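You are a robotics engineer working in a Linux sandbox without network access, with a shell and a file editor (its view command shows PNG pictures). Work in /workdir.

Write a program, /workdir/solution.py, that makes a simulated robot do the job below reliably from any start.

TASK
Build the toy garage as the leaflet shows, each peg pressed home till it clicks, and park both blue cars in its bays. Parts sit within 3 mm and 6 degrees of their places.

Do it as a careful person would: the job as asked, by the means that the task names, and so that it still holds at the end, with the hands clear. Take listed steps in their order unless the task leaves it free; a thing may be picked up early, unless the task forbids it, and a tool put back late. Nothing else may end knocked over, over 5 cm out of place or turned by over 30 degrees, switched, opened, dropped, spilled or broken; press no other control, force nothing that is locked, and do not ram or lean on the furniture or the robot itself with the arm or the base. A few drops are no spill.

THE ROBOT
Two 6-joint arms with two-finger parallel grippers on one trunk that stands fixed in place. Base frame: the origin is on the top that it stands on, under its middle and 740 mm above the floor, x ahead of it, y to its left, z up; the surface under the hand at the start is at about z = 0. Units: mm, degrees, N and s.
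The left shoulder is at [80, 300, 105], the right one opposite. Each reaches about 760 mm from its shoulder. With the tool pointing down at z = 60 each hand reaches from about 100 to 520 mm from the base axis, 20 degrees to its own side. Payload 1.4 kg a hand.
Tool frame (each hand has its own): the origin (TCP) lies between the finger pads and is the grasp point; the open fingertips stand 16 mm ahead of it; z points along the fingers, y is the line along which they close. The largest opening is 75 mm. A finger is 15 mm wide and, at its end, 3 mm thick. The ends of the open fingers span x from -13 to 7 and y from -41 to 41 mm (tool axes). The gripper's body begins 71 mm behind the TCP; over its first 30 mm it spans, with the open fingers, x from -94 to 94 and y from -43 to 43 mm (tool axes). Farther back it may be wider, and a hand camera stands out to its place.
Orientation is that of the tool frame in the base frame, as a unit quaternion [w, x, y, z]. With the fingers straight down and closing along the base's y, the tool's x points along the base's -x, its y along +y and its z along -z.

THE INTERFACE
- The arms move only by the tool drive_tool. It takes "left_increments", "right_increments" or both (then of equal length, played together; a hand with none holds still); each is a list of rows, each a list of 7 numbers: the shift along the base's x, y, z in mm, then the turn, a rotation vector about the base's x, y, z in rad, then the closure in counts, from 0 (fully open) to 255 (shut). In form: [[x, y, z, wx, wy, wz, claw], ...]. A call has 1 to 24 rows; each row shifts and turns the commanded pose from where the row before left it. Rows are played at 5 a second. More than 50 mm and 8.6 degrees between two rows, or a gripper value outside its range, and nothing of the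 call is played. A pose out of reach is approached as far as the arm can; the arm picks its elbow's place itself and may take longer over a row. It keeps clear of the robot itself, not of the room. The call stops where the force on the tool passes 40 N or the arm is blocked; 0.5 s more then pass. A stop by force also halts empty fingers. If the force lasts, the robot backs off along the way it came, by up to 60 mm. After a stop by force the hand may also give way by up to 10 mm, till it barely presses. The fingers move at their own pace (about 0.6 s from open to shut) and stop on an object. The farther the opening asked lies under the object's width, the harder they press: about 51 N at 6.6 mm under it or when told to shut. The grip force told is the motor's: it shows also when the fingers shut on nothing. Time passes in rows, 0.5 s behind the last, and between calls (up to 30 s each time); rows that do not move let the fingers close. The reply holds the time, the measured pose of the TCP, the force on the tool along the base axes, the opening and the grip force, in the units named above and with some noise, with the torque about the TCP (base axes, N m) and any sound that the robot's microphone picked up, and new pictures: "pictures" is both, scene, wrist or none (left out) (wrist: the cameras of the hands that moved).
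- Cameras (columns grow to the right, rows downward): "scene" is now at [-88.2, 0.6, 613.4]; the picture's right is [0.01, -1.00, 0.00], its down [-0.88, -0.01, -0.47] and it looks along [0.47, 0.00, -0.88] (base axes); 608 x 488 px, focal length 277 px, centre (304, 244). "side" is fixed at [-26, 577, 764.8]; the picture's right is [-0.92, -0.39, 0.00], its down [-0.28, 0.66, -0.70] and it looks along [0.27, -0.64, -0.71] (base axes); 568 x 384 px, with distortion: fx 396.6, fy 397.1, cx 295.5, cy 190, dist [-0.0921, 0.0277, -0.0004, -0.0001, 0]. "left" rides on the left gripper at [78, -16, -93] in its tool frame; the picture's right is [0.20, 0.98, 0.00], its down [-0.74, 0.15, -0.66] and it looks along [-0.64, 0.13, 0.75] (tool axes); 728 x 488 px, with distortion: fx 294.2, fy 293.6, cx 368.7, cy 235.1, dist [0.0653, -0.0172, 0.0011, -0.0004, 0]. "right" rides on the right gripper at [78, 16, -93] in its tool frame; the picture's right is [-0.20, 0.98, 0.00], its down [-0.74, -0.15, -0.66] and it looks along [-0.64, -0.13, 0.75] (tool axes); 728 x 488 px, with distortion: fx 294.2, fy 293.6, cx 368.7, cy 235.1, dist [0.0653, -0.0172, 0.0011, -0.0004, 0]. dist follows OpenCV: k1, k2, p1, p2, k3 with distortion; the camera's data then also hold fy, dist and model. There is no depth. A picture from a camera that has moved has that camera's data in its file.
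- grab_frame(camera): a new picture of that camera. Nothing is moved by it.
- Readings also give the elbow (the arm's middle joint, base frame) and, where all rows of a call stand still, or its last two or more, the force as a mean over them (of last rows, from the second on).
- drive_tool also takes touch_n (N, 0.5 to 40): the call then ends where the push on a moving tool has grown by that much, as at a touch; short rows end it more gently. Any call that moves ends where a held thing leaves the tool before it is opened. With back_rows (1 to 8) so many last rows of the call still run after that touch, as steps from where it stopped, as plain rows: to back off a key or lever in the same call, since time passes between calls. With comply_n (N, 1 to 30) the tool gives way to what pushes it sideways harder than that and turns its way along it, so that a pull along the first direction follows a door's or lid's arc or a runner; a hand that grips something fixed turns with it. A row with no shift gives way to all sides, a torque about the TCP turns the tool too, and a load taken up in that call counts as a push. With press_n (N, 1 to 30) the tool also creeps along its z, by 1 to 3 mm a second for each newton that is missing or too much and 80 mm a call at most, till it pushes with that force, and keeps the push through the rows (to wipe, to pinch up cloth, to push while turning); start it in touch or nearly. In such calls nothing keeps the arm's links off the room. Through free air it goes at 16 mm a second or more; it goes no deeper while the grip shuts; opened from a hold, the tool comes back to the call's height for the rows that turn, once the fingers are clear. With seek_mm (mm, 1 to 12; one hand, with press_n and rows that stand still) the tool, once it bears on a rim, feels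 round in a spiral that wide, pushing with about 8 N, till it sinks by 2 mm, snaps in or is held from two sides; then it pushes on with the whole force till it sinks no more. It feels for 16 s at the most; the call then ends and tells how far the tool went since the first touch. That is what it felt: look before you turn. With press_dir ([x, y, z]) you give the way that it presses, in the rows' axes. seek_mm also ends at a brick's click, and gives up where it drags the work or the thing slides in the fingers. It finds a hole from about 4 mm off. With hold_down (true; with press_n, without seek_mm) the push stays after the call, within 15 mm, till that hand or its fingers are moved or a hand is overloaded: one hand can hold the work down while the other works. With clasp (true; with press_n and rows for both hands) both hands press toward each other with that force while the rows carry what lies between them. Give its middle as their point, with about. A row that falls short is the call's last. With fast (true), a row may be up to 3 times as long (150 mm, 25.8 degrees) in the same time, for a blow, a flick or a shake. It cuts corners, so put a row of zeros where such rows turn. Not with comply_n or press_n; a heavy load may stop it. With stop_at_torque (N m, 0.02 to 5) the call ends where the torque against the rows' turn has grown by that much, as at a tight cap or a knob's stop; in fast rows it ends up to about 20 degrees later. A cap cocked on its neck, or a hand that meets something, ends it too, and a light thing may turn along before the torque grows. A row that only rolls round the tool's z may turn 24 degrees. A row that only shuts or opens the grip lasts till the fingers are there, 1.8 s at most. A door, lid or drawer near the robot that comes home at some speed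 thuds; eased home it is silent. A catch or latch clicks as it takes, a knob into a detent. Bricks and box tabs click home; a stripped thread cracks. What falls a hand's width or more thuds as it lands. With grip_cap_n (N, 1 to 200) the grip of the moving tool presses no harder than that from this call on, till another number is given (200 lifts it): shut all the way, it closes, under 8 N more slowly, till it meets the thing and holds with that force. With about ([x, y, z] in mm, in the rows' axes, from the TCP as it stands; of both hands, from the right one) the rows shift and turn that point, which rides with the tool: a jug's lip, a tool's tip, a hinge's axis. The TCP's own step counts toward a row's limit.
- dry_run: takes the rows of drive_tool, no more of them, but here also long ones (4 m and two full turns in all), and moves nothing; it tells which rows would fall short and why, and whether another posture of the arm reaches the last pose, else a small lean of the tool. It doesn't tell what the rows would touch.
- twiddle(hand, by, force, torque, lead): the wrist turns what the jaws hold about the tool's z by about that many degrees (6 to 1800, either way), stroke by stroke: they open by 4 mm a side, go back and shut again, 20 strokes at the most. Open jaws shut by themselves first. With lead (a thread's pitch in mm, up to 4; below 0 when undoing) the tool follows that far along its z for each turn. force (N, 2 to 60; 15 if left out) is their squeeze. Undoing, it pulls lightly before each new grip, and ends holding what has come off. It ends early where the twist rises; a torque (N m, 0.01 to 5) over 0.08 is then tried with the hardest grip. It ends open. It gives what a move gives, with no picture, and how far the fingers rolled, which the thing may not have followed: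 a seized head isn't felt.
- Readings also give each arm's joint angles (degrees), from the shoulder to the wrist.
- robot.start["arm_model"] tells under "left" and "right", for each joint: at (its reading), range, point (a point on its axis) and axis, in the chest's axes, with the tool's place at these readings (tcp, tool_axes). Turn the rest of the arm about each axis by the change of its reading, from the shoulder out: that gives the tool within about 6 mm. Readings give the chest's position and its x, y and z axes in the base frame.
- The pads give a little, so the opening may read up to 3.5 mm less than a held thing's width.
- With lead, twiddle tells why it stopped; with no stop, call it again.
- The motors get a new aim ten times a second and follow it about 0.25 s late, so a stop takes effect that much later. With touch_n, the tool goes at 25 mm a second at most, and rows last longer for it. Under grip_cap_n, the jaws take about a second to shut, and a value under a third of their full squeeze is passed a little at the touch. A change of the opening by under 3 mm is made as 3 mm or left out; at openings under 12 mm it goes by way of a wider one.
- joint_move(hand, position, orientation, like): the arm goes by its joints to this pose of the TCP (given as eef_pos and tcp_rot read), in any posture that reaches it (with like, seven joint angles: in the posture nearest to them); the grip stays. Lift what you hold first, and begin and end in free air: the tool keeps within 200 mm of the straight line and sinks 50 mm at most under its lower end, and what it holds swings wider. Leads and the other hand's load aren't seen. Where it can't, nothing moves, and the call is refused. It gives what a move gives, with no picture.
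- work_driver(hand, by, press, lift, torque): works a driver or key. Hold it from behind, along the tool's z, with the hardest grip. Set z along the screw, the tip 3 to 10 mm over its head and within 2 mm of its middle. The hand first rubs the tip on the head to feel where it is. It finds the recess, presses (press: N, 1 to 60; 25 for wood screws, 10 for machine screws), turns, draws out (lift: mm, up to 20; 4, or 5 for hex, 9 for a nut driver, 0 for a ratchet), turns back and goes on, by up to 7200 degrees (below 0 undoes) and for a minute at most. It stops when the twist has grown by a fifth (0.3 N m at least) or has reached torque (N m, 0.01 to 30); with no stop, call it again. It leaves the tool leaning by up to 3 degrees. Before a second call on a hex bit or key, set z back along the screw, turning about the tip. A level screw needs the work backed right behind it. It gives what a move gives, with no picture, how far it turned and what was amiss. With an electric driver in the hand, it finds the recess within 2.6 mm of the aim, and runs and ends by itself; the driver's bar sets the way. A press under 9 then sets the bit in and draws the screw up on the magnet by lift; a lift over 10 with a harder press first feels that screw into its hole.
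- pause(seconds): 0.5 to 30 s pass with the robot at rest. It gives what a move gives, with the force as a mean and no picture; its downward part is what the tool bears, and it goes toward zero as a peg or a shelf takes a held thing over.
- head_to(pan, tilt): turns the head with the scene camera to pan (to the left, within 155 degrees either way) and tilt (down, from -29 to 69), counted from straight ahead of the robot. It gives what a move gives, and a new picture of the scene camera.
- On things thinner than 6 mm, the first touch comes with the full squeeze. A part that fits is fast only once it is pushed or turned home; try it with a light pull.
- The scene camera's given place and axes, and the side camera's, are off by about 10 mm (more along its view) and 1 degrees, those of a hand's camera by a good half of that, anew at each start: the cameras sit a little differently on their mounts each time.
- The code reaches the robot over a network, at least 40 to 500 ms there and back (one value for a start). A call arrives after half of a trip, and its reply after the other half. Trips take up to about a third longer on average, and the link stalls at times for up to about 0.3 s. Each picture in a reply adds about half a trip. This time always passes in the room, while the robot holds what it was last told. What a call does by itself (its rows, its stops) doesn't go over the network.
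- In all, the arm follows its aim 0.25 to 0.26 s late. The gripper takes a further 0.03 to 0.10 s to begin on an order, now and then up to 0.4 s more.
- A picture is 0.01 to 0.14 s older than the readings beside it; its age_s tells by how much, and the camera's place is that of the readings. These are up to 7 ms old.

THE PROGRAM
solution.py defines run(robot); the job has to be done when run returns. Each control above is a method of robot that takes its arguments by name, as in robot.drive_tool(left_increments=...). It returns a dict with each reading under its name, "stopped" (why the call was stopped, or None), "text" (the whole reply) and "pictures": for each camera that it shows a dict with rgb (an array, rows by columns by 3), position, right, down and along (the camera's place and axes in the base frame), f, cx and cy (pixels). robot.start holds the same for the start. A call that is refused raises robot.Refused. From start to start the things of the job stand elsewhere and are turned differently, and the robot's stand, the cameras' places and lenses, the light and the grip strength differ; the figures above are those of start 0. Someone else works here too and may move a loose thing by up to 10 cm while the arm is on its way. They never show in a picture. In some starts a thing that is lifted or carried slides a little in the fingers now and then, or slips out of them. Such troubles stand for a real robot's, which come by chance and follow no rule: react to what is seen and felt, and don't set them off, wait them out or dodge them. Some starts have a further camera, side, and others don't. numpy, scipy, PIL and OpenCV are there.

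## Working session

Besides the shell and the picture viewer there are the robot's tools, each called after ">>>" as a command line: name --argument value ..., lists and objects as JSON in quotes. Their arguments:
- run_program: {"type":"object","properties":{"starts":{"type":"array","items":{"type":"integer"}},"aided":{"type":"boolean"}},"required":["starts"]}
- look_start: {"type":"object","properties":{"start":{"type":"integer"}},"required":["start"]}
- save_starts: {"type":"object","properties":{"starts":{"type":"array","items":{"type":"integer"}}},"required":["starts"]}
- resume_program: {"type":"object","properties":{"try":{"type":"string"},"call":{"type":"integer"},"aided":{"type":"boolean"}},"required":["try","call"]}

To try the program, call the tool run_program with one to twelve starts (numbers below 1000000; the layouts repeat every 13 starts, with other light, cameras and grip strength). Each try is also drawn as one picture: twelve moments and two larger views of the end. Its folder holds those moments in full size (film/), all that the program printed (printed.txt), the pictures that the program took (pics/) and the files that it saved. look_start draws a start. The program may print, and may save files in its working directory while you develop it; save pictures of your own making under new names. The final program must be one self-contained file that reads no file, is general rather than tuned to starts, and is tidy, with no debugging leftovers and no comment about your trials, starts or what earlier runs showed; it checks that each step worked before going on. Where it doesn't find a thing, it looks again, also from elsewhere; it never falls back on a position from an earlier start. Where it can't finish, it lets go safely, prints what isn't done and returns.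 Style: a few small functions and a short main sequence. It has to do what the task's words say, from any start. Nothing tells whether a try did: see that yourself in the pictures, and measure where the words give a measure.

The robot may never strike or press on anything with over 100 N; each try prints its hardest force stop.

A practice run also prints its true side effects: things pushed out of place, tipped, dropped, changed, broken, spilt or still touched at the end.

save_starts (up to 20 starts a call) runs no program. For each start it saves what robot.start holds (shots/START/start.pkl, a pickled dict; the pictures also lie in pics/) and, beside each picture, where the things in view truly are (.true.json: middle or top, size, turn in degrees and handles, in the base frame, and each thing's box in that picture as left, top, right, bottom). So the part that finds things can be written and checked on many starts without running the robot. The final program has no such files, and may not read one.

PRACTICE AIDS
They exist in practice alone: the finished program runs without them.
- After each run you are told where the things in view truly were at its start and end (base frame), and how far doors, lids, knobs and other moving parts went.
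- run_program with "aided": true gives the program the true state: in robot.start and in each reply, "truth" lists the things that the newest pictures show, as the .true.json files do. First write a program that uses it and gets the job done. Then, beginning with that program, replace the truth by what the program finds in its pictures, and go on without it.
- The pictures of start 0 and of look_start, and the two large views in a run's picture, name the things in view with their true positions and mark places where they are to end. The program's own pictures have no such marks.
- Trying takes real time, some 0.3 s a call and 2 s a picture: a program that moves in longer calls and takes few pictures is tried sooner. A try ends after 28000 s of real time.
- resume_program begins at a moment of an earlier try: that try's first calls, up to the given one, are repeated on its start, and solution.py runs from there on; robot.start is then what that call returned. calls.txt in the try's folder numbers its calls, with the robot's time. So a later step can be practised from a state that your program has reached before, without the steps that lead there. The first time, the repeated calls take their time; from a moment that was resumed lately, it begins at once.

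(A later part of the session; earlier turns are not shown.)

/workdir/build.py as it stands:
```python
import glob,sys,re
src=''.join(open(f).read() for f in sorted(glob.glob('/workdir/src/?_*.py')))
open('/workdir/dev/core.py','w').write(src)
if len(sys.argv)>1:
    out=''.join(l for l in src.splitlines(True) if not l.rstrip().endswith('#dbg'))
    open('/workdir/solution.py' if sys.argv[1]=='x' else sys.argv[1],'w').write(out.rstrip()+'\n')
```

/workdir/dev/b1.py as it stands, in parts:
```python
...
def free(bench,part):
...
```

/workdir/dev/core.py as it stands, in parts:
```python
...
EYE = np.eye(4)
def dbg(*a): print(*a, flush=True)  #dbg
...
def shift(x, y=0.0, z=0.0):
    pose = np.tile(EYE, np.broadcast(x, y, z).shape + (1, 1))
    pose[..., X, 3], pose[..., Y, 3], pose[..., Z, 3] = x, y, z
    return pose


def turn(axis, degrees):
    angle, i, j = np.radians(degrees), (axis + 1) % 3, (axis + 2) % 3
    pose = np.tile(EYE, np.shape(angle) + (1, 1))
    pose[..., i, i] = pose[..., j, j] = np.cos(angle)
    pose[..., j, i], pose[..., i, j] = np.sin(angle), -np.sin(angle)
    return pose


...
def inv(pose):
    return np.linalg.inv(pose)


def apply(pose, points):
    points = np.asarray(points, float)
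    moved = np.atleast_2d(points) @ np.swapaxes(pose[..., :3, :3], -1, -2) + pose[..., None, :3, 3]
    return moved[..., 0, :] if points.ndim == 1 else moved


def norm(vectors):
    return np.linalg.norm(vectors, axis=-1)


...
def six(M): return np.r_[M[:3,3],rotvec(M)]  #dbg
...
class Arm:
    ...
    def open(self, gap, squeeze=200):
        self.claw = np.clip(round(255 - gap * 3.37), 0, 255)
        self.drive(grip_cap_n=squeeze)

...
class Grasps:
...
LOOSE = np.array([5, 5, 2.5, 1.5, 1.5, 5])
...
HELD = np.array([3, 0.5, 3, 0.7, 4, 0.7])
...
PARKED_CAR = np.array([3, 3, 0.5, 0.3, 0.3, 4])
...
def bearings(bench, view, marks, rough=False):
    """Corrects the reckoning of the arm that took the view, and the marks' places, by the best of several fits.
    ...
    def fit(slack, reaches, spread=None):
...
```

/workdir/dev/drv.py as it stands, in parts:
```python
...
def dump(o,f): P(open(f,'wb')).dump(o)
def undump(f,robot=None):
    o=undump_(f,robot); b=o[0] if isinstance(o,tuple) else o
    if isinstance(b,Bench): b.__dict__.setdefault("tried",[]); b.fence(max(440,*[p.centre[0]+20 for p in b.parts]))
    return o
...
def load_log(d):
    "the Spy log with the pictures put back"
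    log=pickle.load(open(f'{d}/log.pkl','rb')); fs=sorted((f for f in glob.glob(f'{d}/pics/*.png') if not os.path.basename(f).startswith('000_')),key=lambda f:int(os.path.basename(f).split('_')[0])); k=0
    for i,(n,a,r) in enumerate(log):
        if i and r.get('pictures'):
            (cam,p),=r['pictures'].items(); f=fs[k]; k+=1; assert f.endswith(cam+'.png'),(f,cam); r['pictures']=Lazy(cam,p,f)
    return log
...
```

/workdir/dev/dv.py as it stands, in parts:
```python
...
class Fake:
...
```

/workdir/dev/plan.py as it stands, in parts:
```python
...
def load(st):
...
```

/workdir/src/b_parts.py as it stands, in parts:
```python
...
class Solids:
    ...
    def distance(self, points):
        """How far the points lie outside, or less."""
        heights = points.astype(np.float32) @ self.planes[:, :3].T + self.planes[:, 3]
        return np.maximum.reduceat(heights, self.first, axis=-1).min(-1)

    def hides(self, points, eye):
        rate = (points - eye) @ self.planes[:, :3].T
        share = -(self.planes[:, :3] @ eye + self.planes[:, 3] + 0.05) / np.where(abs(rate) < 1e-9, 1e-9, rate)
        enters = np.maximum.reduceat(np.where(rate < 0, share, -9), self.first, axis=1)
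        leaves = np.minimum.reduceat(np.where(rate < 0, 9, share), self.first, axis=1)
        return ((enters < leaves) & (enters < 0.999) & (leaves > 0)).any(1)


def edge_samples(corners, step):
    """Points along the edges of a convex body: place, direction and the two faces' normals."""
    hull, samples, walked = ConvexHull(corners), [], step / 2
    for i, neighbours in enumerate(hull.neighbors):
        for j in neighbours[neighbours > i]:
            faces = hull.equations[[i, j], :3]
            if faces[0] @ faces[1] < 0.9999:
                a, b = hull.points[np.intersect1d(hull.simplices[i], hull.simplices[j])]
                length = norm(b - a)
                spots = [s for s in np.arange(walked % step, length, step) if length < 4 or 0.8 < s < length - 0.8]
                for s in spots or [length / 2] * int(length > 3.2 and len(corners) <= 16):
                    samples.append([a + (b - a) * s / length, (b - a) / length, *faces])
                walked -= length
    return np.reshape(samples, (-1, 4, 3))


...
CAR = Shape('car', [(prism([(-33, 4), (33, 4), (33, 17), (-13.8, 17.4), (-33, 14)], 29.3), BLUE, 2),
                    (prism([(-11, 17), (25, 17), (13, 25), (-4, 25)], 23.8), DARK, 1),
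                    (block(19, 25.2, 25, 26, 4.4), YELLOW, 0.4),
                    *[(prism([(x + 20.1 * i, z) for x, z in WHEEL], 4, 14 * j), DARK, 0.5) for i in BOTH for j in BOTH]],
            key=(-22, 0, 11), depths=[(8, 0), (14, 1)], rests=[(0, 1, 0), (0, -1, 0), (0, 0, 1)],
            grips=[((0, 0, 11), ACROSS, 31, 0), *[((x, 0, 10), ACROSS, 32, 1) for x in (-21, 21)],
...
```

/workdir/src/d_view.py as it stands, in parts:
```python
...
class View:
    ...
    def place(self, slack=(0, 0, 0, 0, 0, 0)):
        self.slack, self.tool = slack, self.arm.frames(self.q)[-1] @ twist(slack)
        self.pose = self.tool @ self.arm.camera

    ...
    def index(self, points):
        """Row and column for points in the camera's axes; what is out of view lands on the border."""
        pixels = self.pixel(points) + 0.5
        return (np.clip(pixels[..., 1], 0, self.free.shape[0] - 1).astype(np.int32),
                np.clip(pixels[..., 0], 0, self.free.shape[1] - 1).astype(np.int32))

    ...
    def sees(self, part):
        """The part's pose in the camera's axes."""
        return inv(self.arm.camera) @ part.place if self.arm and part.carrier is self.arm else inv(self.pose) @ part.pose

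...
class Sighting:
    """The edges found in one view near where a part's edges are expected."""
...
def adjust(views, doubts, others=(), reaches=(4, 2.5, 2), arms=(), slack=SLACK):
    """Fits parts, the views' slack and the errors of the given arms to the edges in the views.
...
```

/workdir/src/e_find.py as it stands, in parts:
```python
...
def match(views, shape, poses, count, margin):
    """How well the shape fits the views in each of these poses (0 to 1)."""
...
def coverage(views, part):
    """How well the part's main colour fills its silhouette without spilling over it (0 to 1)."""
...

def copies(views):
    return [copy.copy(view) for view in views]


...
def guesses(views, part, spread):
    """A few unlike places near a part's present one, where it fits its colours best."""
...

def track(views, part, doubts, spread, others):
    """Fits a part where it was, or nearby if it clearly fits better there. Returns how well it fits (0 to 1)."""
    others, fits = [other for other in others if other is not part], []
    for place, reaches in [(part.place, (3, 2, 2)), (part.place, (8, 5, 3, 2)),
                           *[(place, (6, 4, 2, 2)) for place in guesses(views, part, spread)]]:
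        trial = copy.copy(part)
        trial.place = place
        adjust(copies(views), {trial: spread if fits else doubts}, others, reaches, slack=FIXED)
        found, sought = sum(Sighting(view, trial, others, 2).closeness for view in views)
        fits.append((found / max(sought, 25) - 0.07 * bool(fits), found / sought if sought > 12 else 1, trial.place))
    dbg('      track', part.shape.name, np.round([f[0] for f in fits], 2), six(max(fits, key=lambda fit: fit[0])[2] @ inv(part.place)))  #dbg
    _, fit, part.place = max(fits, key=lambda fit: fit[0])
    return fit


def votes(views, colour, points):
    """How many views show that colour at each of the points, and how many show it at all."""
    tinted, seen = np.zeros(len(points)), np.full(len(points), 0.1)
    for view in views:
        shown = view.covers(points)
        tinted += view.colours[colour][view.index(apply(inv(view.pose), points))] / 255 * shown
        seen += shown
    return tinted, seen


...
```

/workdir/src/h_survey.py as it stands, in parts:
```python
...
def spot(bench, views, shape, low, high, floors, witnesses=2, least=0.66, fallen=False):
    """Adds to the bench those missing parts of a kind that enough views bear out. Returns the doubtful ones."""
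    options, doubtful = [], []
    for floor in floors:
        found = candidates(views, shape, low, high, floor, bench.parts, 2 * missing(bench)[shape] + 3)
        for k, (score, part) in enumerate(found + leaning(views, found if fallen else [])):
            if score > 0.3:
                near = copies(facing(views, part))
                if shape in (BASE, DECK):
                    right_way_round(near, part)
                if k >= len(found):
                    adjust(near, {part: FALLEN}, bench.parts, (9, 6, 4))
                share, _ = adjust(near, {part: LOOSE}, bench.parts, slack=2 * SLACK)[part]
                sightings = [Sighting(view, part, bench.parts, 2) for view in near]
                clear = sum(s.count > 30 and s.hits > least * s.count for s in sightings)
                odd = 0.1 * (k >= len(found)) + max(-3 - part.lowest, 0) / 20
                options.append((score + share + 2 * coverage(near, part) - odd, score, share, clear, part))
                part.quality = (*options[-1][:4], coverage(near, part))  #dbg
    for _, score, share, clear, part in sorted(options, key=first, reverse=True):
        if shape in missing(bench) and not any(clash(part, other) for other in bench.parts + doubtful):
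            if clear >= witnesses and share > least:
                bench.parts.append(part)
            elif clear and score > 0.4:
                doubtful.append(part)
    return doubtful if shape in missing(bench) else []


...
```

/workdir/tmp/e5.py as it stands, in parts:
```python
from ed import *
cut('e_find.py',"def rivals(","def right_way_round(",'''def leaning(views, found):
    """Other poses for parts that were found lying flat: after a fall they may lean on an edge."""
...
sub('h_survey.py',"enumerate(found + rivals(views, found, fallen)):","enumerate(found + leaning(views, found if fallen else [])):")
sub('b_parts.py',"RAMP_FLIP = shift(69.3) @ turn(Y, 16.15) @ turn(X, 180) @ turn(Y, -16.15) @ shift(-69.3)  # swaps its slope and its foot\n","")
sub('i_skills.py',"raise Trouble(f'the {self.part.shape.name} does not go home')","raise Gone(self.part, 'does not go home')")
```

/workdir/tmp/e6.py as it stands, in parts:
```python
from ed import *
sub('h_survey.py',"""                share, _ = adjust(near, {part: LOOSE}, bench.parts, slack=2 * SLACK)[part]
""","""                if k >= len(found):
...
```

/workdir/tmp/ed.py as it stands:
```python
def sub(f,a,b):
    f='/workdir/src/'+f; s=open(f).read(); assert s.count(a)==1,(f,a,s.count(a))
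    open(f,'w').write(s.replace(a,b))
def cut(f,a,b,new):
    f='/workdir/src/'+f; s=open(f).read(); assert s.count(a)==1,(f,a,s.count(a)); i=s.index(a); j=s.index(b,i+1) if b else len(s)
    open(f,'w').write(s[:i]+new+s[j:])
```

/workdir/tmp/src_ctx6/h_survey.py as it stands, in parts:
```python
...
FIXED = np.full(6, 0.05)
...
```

View /workdir/tmp/m.png

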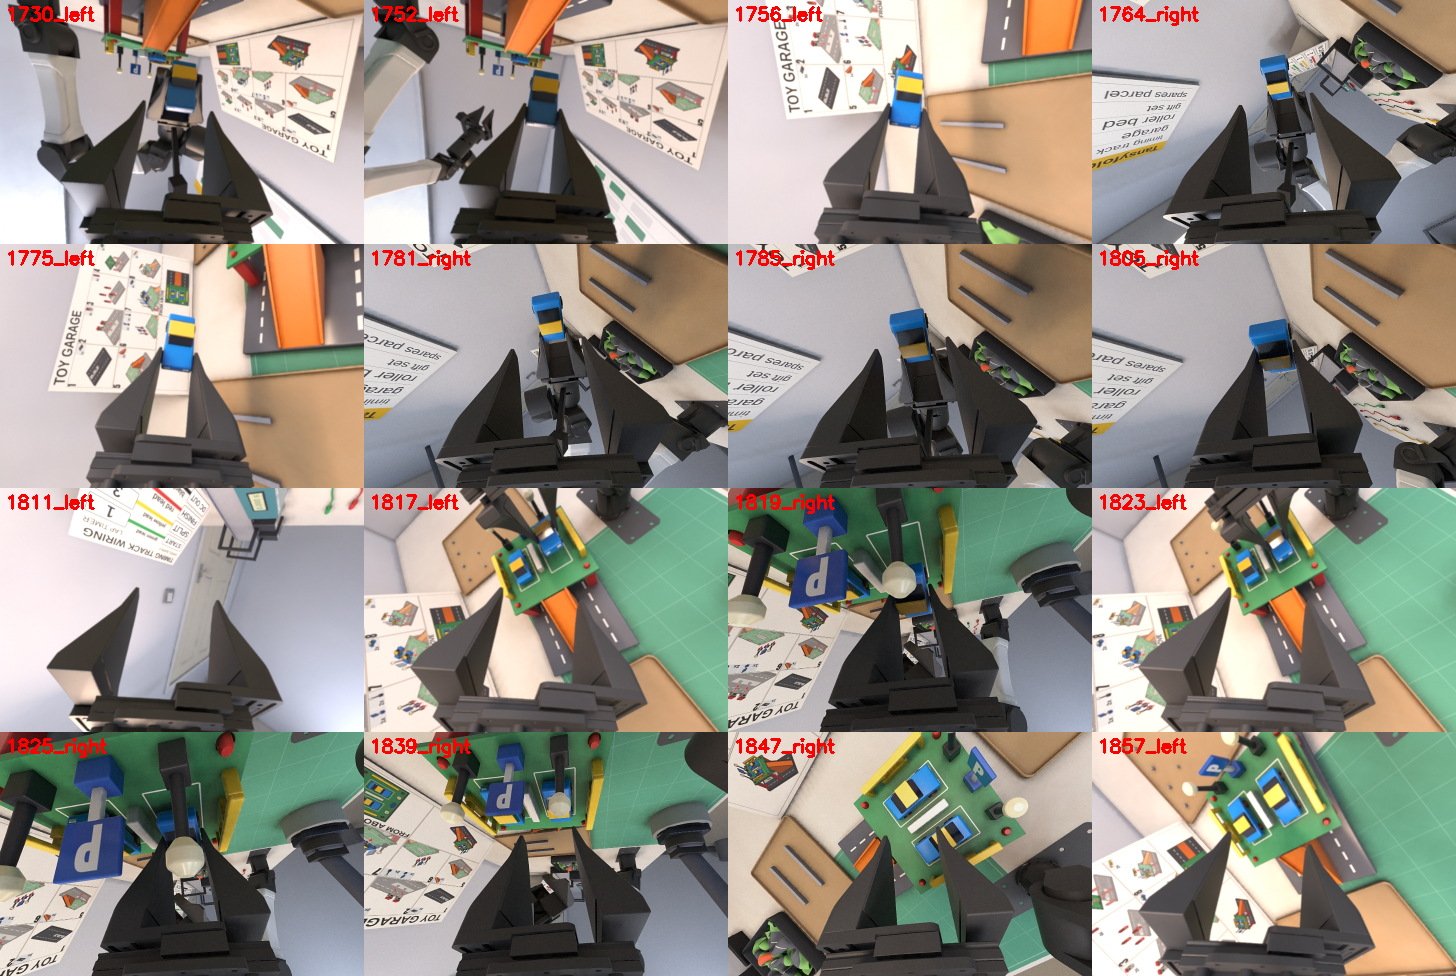

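```bash
cd /workdir && sed -n '73,87p' src/d_view.py && cd tmp && cat > e.py <<'E'
from ed import *
cut('b_parts.py','    def hides(self, points, eye):','def edge_samples','''    def entries(self, points, eye):
        """At what share of the way from the eye to each point each body is entered; 9 if it is not."""
        rate = (points - eye) @ self.planes[:, :3].T
        share = -(self.planes[:, :3] @ eye + self.planes[:, 3] + 0.05) / np.where(abs(rate) < 1e-9, 1e-9, rate)
        enters = np.maximum.reduceat(np.where(rate < 0, share, -9), self.first, axis=1)
        leaves = np.minimum.reduceat(np.where(rate < 0, 9, share), self.first, axis=1)
        return np.where((enters < leaves) & (leaves > 0), enters, 9)

    def hides(self, points, eye):
        return (self.entries(points, eye) < 0.999).any(1)


''')
sub('e_find.py','''def copies(views):''','''CAR_FLIPS = shift(0, 0, 10.5) @ np.array([EYE, turn(Z, 180), turn(X, 180), turn(Y, 180)]) @ shift(0, 0, -10.5)
CAR_INSIDE = np.array([p for p in np.mgrid[-30:31:4, -10:11:5, 7:24:4].reshape(3, -1).T if CAR.solids.distance(p) < -1])


def livery(views, car):
    """How well a car's roof, windows and body show where they should (0 to 1), as it is and flipped in three ways."""
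    sums = np.zeros((len(CAR_FLIPS), 2))
    for view in views:
        for k, pose in enumerate(view.sees(car) @ CAR_FLIPS):
            points, colours = apply(pose, CAR_INSIDE), CAR.tints[CAR.solids.entries(CAR_INSIDE, inv(pose)[:3, 3]).argmin(1)]
            shown = view.free[view.index(points)] > abs(points[:, Z])
            sums[k] += view.colours[(colours, *view.index(points))] / 255 @ shown, shown.sum()
    return sums[:, 0] / (sums[:, 1] + 10)


def copies(views):''')
E
python e.py && cd .. && python build.py && cat > dev/c1.py <<'E'
from drv import *
np.set_printoptions(precision=2,suppress=True,linewidth=200)
core.dbg=lambda *a:None; core.dbg_view=lambda *a:None
out=[]
for d in sys.argv[1:]:
    lines=open(d+'/out.txt').read().split('\n'); log=load_log(d)
    for i,l in enumerate(lines):
        if 'track car' not in l: continue
        nxt=lines[i+1]; m=re.match(r'\s+\[(\d+)\] load',nxt)
        if m: kind='held'
        else:
            kind='parked' if 'parked' in nxt else 'loose'; m=re.match(r'\s+\[(\d+)\] look',lines[i-1])
        if not m: continue
        n=int(m.group(1))
        if not os.path.exists(f'{d}/s{n:04d}.pkl'): continue
        bench,name,_,_=undump(f'{d}/s{n:04d}.pkl',Fake(None)); arm=bench.arms[name=='right']
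        view=bench.view(arm,log[n][2]['pictures'][name])
        cars=[p for p in bench.parts if p.shape is CAR]
        car=next((a.load for a in bench.arms if a.load),None) if kind=='held' else min(cars,key=lambda p:norm(p.centre-apply(arm.pose,[0,0,50])))
        if car is None or car.shape is not CAR: continue
        if kind!='held' or car.carrier is not arm: bearings(bench,view,[p for p in bench.parts if norm(p.centre-car.centre)<130 and not (p is car and kind=='held')],True)
        db,sp={'held':(HELD/2,HELD),'loose':(LOOSE/2,LOOSE),'parked':(PARKED_CAR,PARKED_CAR)}[kind]
        f=track([view],car,db,sp,bench.parts); L=livery([view],car); place=car.place; res=[]
        for k in (1,2,3):
            car.place=place@CAR_FLIPS[k]; g=track([view],car,db,sp,bench.parts); M=livery([view],car); res+=[g,M[1:].max()-M[0]]
        out.append((kind,f,L[1:].max()-L[0],*res)); print(d[-7:],n,kind,round(f,2),L,np.array(res),flush=True)
pickle.dump(out,open(f'/tmp/c1_{os.getpid()}.pkl','wb'))
E
cd dev; rm -f /tmp/c1_*.pkl; (timeout 560 python c1.py ../runs/035_start{78,81,82,83,84} > /tmp/c1a.txt 2>&1 &  timeout 560 python c1.py ../runs/035_start{85,86,87,88,89} > /tmp/c1b.txt 2>&1; wait); head -30 /tmp/c1a.txt; wc -l /tmp/c1?.txt
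```

```text
    def shows(self, points):
        points = apply(inv(self.pose), points)
        return self.free[self.index(points)] > abs(points[..., Z])

    def covers(self, points):
        """Whether points on the table are shown from steeply enough to tell what is there."""
        return self.shows(points) & (norm(points - self.pose[:3, 3]) < 1.75 * self.pose[Z, 3])

    def blank(self, points, value=0):
        """Marks the convex outline of points on the hand in the map of the free area."""
        pixels = self.pixel(apply(inv(self.arm.camera), points))
        outline = cv2.convexHull(np.clip(pixels, -3000, 3000).round().astype(np.int32))
        cv2.fillConvexPoly(self.free, outline, value)
        cv2.polylines(self.free, [outline], True, value, 5)
start78 753 loose 0.86 [0.84 0.38 0.37 0.51] [0.76 0.43 0.75 0.45 0.82 0.31]
start78 757 loose 0.83 [0.82 0.4  0.41 0.56] [0.68 0.39 0.66 0.42 0.69 0.27]
start78 775 held 0.79 [0.9  0.41 0.39 0.54] [0.65 0.36 0.7  0.35 0.66 0.35]
start78 781 held 0.8 [0.92 0.41 0.45 0.59] [0.64 0.37 0.63 0.47 0.71 0.33]
start78 785 held 0.74 [0.92 0.4  0.44 0.58] [ 0.65 -0.3   0.66  0.47  0.7   0.34]
start78 799 parked 0.83 [0.83 0.39 0.45 0.59] [0.63 0.47 0.78 0.37 0.79 0.23]
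start78 807 loose 0.86 [0.88 0.39 0.42 0.55] [0.72 0.47 0.77 0.47 0.8  0.34]
start78 811 loose 0.8 [0.86 0.38 0.45 0.6 ] [0.67 0.42 0.7  0.1  0.65 0.26]
start78 825 held 0.79 [0.92 0.4  0.41 0.56] [ 0.64 -0.32  0.65  0.36  0.62  0.37]
start78 831 held 0.8 [0.9  0.4  0.46 0.59] [0.62 0.36 0.68 0.27 0.66 0.3 ]
start78 835 held 0.78 [0.9  0.4  0.45 0.58] [ 0.64 -0.25  0.64  0.45  0.65  0.32]
start78 849 parked 0.82 [0.85 0.38 0.46 0.6 ] [0.6  0.41 0.73 0.38 0.73 0.25]
start78 989 parked 0.82 [0.7  0.29 0.37 0.49] [0.71 0.38 0.73 0.34 0.75 0.22]
start78 993 parked 0.74 [0.79 0.39 0.43 0.51] [0.57 0.32 0.63 0.35 0.66 0.27]
start81 1322 loose 0.9 [0.81 0.43 0.42 0.55] [0.69 0.29 0.69 0.39 0.72 0.26]
start81 1326 loose 0.87 [0.75 0.41 0.41 0.54] [ 0.73 -0.13  0.59  0.35  0.7   0.23]
start81 1340 held 0.89 [0.69 0.4  0.49 0.59] [ 0.79 -0.16  0.69  0.16  0.61  0.09]
start81 1344 held 0.87 [0.69 0.4  0.55 0.63] [ 0.71 -0.1   0.67  0.08  0.65  0.04]
start81 1348 held 0.84 [0.74 0.41 0.53 0.61] [ 0.67 -0.14  0.66  0.01  0.63  0.13]
start81 1366 parked 0.89 [0.86 0.42 0.49 0.62] [0.6  0.39 0.73 0.36 0.78 0.23]
start81 1372 loose 0.89 [0.88 0.39 0.4  0.52] [0.73 0.51 0.74 0.48 0.74 0.35]
start81 1376 loose 0.84 [0.89 0.38 0.4  0.54] [0.68 0.4  0.72 0.49 0.67 0.36]
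start81 1390 held 0.75 [0.88 0.33 0.41 0.55] [ 0.63 -0.27  0.63  0.47  0.72  0.32]
start81 1394 held 0.79 [0.91 0.36 0.45 0.59] [0.58 0.47 0.74 0.43 0.72 0.3 ]
start81 1398 held 0.83 [0.91 0.36 0.45 0.6 ] [0.68 0.48 0.69 0.41 0.7  0.31]
start81 1410 parked 0.88 [0.89 0.4  0.44 0.57] [0.67 0.49 0.83 0.43 0.81 0.3 ]
start81 1615 parked 0.8 [0.52 0.22 0.41 0.47] [0.62 0.3  0.63 0.1  0.59 0.05]
start81 1619 parked 0.71 [0.48 0.21 0.38 0.43] [0.59 0.28 0.67 0.12 0.65 0.06]
start82 964 loose 0.89 [0.86 0.37 0.38 0.5 ] [0.78 0.47 0.78 0.45 0.76 0.35]
start82 968 loose 0.85 [0.86 0.41 0.42 0.57] [0.71 0.43 0.7  0.44 0.68 0.29]
   86 /tmp/c1a.txt
   93 /tmp/c1b.txt
  179 total
```

```bash
cd /workdir/tmp && cat > e.py <<'E'
from ed import *
sub('e_find.py','''CAR_FLIPS = shift(0, 0, 10.5) @ np.array([EYE, turn(Z, 180), turn(X, 180), turn(Y, 180)]) @ shift(0, 0, -10.5)
''','''CAR_FLIPS = np.array([EYE, turn(Z, 180), shift(0, 0, 21) @ turn(X, 180), shift(0, 0, 21) @ turn(Y, 180),
                      shift(10) @ turn(Z, 180)])
''')
E
python e.py && cd .. && python build.py && cd dev && rm -f /tmp/c1_*.pkl; (timeout 560 python c1.py ../runs/035_start{78,81,82,83,84} > /tmp/c1a.txt 2>&1 &  timeout 560 python c1.py ../runs/035_start{85,86,87,88,89} > /tmp/c1b.txt 2>&1; wait); python - <<'E'
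import pickle,glob,numpy as np
o=sum((pickle.load(open(f,'rb')) for f in glob.glob('/tmp/c1_*.pkl')),[])
for kind in('loose','held','parked'):
    a=np.array([r[1:] for r in o if r[0]==kind])
    print(kind,len(a),'own margin',np.percentile(a[:,1],[50,90,97,100]).round(2))
    for k in (3,5,7): print('   flipped: margin',np.percentile(a[:,k],[0,5,10,25,50]).round(2),'detected@.1',((a[:,k]>.1)|(a[:,k-1]<.45)).mean().round(2))
E
cat /tmp/c1?.txt | awk '{gsub(/[\[\]]/,""); m=$6; for(i=7;i<=9;i++) if($i>m) m=$i; if(m>$5-0.05) print}'
```

```text
loose 48 own margin [-0.11 -0.06 -0.04 -0.03]
   flipped: margin [0.02 0.05 0.06 0.31 0.41] detected@.1 0.81
   flipped: margin [0.1  0.29 0.35 0.42 0.45] detected@.1 0.98
   flipped: margin [0.23 0.26 0.27 0.29 0.34] detected@.1 1.0
held 90 own margin [-0.08 -0.    0.01  0.03]
   flipped: margin [-0.08 -0.02 -0.    0.03  0.27] detected@.1 0.61
   flipped: margin [0.01 0.17 0.22 0.34 0.45] detected@.1 0.97
   flipped: margin [0.06 0.15 0.22 0.32 0.37] detected@.1 0.97
parked 41 own margin [-0.11 -0.05 -0.01  0.05]
   flipped: margin [-0.04  0.    0.07  0.27  0.37] detected@.1 0.83
   flipped: margin [0.05 0.12 0.16 0.26 0.36] detected@.1 0.98
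   flipped: margin [-0.04  0.06  0.09  0.22  0.28] detected@.1 0.88
start78 811 loose 0.8 0.86 0.38 0.45 0.6  0.81 0.67 0.42 0.7  0.1  0.65 0.26
start81 1376 loose 0.84 0.89 0.38 0.4  0.54 0.85 0.68 0.4  0.72 0.49 0.67 0.36
start82 1044 held 0.81 0.38 0.18 0.04 0.05 0.41  0.76 -0.03  0.69  0.31  0.62  0.34
start82 1100 held 0.72 0.82 0.35 0.39 0.32 0.77 0.64 0.48 0.72 0.49 0.59 0.48
start83 1139 held 0.83 0.96 0.95 0.28 0.28 0.91 0.84 0.   0.43 0.68 0.47 0.69
start83 1143 held 0.78 0.96 0.96 0.29 0.27 0.91  0.77 -0.    0.45  0.68  0.43  0.68
start83 1173 held 0.7 0.77 0.38 0.24 0.16 0.73  0.57 -0.03  0.6   0.62  0.6   0.66
start83 1229 held 0.85 0.76 0.64 0.55 0.53 0.73 0.56 0.12 0.33 0.24 0.33 0.23
start83 1257 held 0.77 0.96 0.96 0.28 0.29 0.9  0.79 0.01 0.46 0.67 0.44 0.65
start83 1261 held 0.72 0.96 0.96 0.29 0.29 0.89 0.72 0.   0.46 0.65 0.41 0.66
start84 982 loose 0.77 0.85 0.37 0.36 0.49 0.8  0.61 0.41 0.68 0.42 0.68 0.27
start85 824 loose 0.85 0.93 0.58 0.5  0.37 0.89 0.77 0.02 0.8  0.44 0.74 0.56
start85 828 loose 0.88 0.91 0.59 0.46 0.34 0.88 0.7  0.32 0.77 0.47 0.75 0.37
start85 844 held 0.86 0.92 0.61 0.51 0.43 0.89 0.59 0.32 0.74 0.42 0.69 0.37
start85 848 held 0.84 0.89 0.54 0.53 0.44 0.87 0.75 0.13 0.7  0.33 0.71 0.22
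start85 852 held 0.83 0.89 0.55 0.53 0.45 0.88 0.67 0.37 0.65 0.36 0.74 0.34
start85 866 parked 0.88 0.9  0.59 0.53 0.41 0.9   0.69 -0.04  0.75  0.36  0.82  0.34
start85 1014 held 0.91 0.97 0.97 0.31 0.29 0.9  0.93 0.   0.49 0.66 0.43 0.68
start85 1018 held 0.84 0.97 0.97 0.31 0.29 0.9  0.84 0.   0.5  0.66 0.45 0.68
start85 1240 parked 0.86 0.41 0.22 0.4  0.45 0.35  0.66  0.23  0.79  0.05  0.75 -0.04
start86 1359 held 0.81 0.95 0.96 0.27 0.27 0.88  0.78 -0.02  0.46  0.69  0.44  0.69
start86 1363 held 0.81 0.95 0.97 0.27 0.27 0.88  0.81 -0.02  0.44  0.69  0.45  0.69
start86 1395 held 0.85 0.85 0.53 0.46 0.36 0.82 0.65 0.29 0.62 0.36 0.59 0.44
start86 1399 held 0.82 0.84 0.48 0.39 0.26 0.8  0.64 0.36 0.65 0.42 0.68 0.38
start86 1403 held 0.85 0.81 0.47 0.39 0.26 0.79 0.71 0.27 0.69 0.44 0.69 0.45
start86 1421 parked 0.86 0.85 0.41 0.46 0.36 0.81 0.68 0.06 0.76 0.43 0.74 0.49
start87 910 held 0.88 0.97 0.96 0.32 0.2  0.93 0.74 0.01 0.52 0.64 0.45 0.75
start87 914 held 0.84 0.97 0.96 0.32 0.2  0.94 0.72 0.01 0.66 0.62 0.49 0.78
start87 950 held 0.86 0.96 0.95 0.31 0.19 0.93 0.79 0.01 0.62 0.62 0.45 0.76
start87 982 held 0.79 0.55 0.28 0.32 0.18 0.55 0.67 0.35 0.71 0.2  0.73 0.31
start87 996 held 0.85 0.72 0.47 0.37 0.23 0.69 0.68 0.25 0.68 0.36 0.7  0.35
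start87 1002 held 0.86 0.71 0.46 0.37 0.24 0.69 0.75 0.28 0.69 0.33 0.71 0.33
start88 901 held 0.87 0.9  0.87 0.18 0.38 0.88 0.7  0.02 0.56 0.71 0.63 0.51
start88 905 held 0.83 0.96 0.96 0.17 0.32 0.93 0.68 0.   0.57 0.78 0.64 0.63
start88 979 held 0.81 0.56 0.27 0.35 0.21 0.52 0.71 0.35 0.66 0.25 0.68 0.28
start88 1001 parked 0.87 0.77 0.36 0.37 0.28 0.73 0.7  0.1  0.7  0.4  0.84 0.49
```

```bash
cd /workdir/tmp && cat > e.py <<'E'
from ed import *
cut('e_find.py','CAR_FLIPS =','def copies(views):','')
cut('e_find.py','def track(views, part','def votes(','''def refit(views, part, place, doubts, others, reaches):
    """A copy of the part, fitted from that place on, with how much of its edges is found and how much was sought."""
    trial = copy.copy(part)
    trial.place = place
    adjust(copies(views), {trial: doubts}, others, reaches, slack=FIXED)
    return trial, *sum(Sighting(view, trial, others, 2).closeness for view in views)


CAR_INSIDE = np.array([p for p in np.mgrid[-30:31:4, -10:11:5, 7:24:4].reshape(3, -1).T if CAR.solids.distance(p) < -1])
CAR_FLIPS = [EYE, *shift([0, 10]) @ turn(Z, 180), shift(0, 0, 21) @ turn(X, 180), shift(0, 0, 21) @ turn(Y, 180)]


def livery(views, car):
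    """How well a car's roof, windows and body show where they should (0 to 1)."""
    agreeing, seen = 0, 10
    for view in views:
        pose = view.sees(car)
        points, colours = apply(pose, CAR_INSIDE), CAR.tints[CAR.solids.entries(CAR_INSIDE, inv(pose)[:3, 3]).argmin(1)]
        shown = view.free[view.index(points)] > abs(points[:, Z])
        agreeing, seen = agreeing + view.colours[(colours, *view.index(points))] / 255 @ shown, seen + shown.sum()
    return agreeing / seen


def mistaken(views, car, others):
    """Whether a car clearly fits better back to front or on its roof, which leave its outline nearly as it is."""
    fits = [refit(views, car, car.place @ flip, np.repeat([2.5, 1], 3), others, (5, 3, 2)) for flip in CAR_FLIPS]
    merits = [found / max(sought, 25) + livery(views, trial) for trial, found, sought in fits]
    dbg('      flips', np.round(merits, 2))  #dbg
    return max(merits) > merits[0] + 0.12


def track(views, part, doubts, spread, others):
    """Fits a part where it was, or nearby if it clearly fits better there. Returns how well it fits (0 to 1)."""
    others, fits = [other for other in others if other is not part], []
    for place, reaches in [(part.place, (3, 2, 2)), (part.place, (8, 5, 3, 2)),
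                           *[(place, (6, 4, 2, 2)) for place in guesses(views, part, spread)]]:
        trial, found, sought = refit(views, part, place, spread if fits else doubts, others, reaches)
        fits.append((found / max(sought, 25) - 0.07 * bool(fits), found / sought if sought > 12 else 1, trial.place))
    dbg('      track', part.shape.name, np.round([f[0] for f in fits], 2), six(max(fits, key=lambda fit: fit[0])[2] @ inv(part.place)))  #dbg
    _, fit, part.place = max(fits, key=first)
    return 0 if part.shape is CAR and mistaken(views, part, others) else fit


''')
sub('h_survey.py','''                options.append((score + share + 2 * coverage(near, part) - odd, score, share, clear, part))
''','''                colours = coverage(near, part) + (livery(near, part) if shape is CAR else 0)
                options.append((score + share + 2 * colours - odd, score, share, clear, part))
''')
E
python e.py && cd .. && python build.py && cd dev && python - <<'E'
s=open('c1.py').read()
s=s.replace("core.dbg=lambda *a:None;","FL=[]\ncore.dbg=lambda *a:FL.append(a[1]) if a[0].strip()=='flips' else None;")
s=s.replace("f=track([view],car,db,sp,bench.parts); L=livery([view],car);","f=track([view],car,db,sp,bench.parts); L=FL[-1];")
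s=s.replace("for k in (1,2,3):","for k in (1,2,3,4):").replace("M=livery([view],car)","M=FL[-1]")
open('c1.py','w').write(s)
E
rm -f /tmp/c1_*.pkl; (timeout 570 python c1.py ../runs/035_start{78,81,82,83,84} > /tmp/c1a.txt 2>&1 &  timeout 570 python c1.py ../runs/035_start{85,86,87,88,89} > /tmp/c1b.txt 2>&1; wait); tail -2 /tmp/c1a.txt; python - <<'E'
import pickle,glob,numpy as np
o=sum((pickle.load(open(f,'rb')) for f in glob.glob('/tmp/c1_*.pkl')),[])
for kind in('loose','held','parked'):
    a=np.array([r[1:] for r in o if r[0]==kind])
    print(kind,len(a),'own margin',np.percentile(a[:,1],[50,90,97,100]).round(2))
    for k in (3,5,7,9): print('   flipped: margin',np.percentile(a[:,k],[0,5,10,25,50]).round(2),'detected',((a[:,k-1]<.45)).mean().round(2))
E
```

```text
start84 1331 parked 0.79 [1.66 1.02 1.38 1.07 1.12] [0.   0.65 0.   0.26 0.   0.69 0.   0.53]
start84 1335 parked 0.82 [1.68 1.08 1.32 1.07 1.06] [0.   0.57 0.   0.35 0.   0.61 0.   0.13]
loose 48 own margin [-0.31 -0.21 -0.2  -0.14]
   flipped: margin [0.11 0.18 0.22 0.52 0.62] detected 0.98
   flipped: margin [0.12 0.15 0.17 0.22 0.3 ] detected 1.0
   flipped: margin [0.13 0.48 0.51 0.54 0.58] detected 1.0
   flipped: margin [0.35 0.36 0.38 0.42 0.48] detected 1.0
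held 90 own margin [-0.27 -0.06  0.01  0.03]
   flipped: margin [-0.23 -0.04 -0.    0.14  0.4 ] detected 0.77
   flipped: margin [-0.07 -0.02  0.03  0.12  0.19] detected 0.76
   flipped: margin [-0.12  0.27  0.34  0.47  0.6 ] detected 0.98
   flipped: margin [0.22 0.32 0.38 0.46 0.53] detected 1.0
parked 41 own margin [-0.23 -0.12 -0.08 -0.05]
   flipped: margin [0.07 0.12 0.16 0.44 0.53] detected 0.93
   flipped: margin [0.06 0.12 0.14 0.22 0.35] detected 0.95
   flipped: margin [0.05 0.13 0.26 0.32 0.46] detected 0.98
   flipped: margin [0.04 0.09 0.13 0.26 0.35] detected 0.93
```

```bash
cd /workdir; ls; wc -l src/*.py
```

```text
build.py
dev
mont.py
pics
runs
shots
solution.py
src
start0
tmp
    99 src/a_geom.py
   216 src/b_parts.py
   241 src/c_arm.py
   273 src/d_view.py
   211 src/e_find.py
   174 src/f_room.py
   204 src/g_plan.py
   187 src/h_survey.py
   484 src/i_skills.py
    91 src/j_main.py
  2180 total
```

```bash
cd /workdir
cat dev/full.py; cat src/j_main.py; python build.py; ls -la dev/core.py
```

```text
import sys; sys.path.insert(0,'/workdir/dev')
from drv import *
def run(robot): wrap(robot,core.run)
# ---------------------------------------------------------------- the job

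def on_deck(x, y):
    return shift(x - 61, y, 90)


MISHAPS = (Trouble, ValueError)  # the latter: a fit or a plan that has nothing to go by

# The leaflet's steps: a kind of part and its seats on the base.
STEPS = [(PUMP, [shift(x, 0, 14) for x in (-85, -37)]),
         (PILLAR, [shift(x, y, 14) for x in (-122, 0) for y in (-68, 68)]),
         (DECK, [shift(-61, 0, 84)]),
         (RAMP, [shift(76.1, 0, 14)]),
         (SIGN, [on_deck(-62, 0)]),
         (LAMP, [on_deck(-62, y) for y in (-41, 41)]),
         (CAR, [on_deck(0, y) for y in (-34, 34)]),
         (RAIL, [on_deck(0, y) for y in (-73, 73)])]


def jobs(bench):
    """The seats that are still empty, in the leaflet's order; within a step, the far ones first."""
    built = np.array([part.place[:3, 3] for part in bench.parts if part.carrier is bench.base] + [np.zeros(3)])
    return [(shape, seat) for shape, seats in STEPS for seat in sorted(seats, key=lambda s: -(bench.base.pose @ s)[X, 3])
            if norm(built - seat[:3, 3]).min() > 10]


def check_cars(bench):
    """Looks once more at the cars, which nothing holds in their bays."""
    for car in [part for part in bench.parts if part.shape is CAR]:
        for view in look_anywhere(bench, car.centre, []):
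            check_car(bench, view, car, car.place, 2.7)


def look_round(bench):
    """Surveys the table, a second and a third time if need be."""
    for _ in range(2):
        try:
            return survey(bench)
        except MISHAPS as mishap:
            print(mishap)
    return survey(bench)


def build(bench):
    """Mounts one part after the other, recovering from mishaps."""
    trouble, checked = None, False
    while not checked:
        left = len(jobs(bench))
        try:
            if trouble:
                recover(bench, trouble)
            if left:
                dbg_mark(bench, jobs(bench)[0][0].name)  #dbg
                mount(bench, *jobs(bench)[0])
            else:
                check_cars(bench)
                checked = True
            trouble, bench.mishaps, bench.tried = None, 0, []
        except MISHAPS as mishap:
            print(mishap)
            dbg_trace(mishap)  #dbg
            trouble, bench.mishaps, bench.patience = mishap, bench.mishaps + 1, bench.patience - 1
            if bench.mishaps > 8 or not bench.patience:
                raise


def withdraw(bench):
    """Lays down what is still held and takes both hands away from the garage."""
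    for arm in sorted(bench.arms, key=lambda arm: -abs(arm.lagging - arm.parked).max()):
        for _ in range(3):
            try:
                get_clear(bench, arm)
                if arm.load:
                    set_aside(bench, arm)
                bench.park(arm)
                break
            except MISHAPS as mishap:
                print(mishap)


def run(robot):
    bench = Bench(robot)
    try:
        look_round(bench)
        build(bench)
        print('The garage is built and both cars are parked.')
    except MISHAPS as trouble:
        undone = ', '.join(shape.name for shape, _ in jobs(bench)) if bench.base else 'all the parts'
        print(f'Giving up: {trouble}. Not in place: {undone}')
    if bench.base:
        withdraw(bench)
-rw-r--r-- 1 agent agent 114932 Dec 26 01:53 dev/core.py
```

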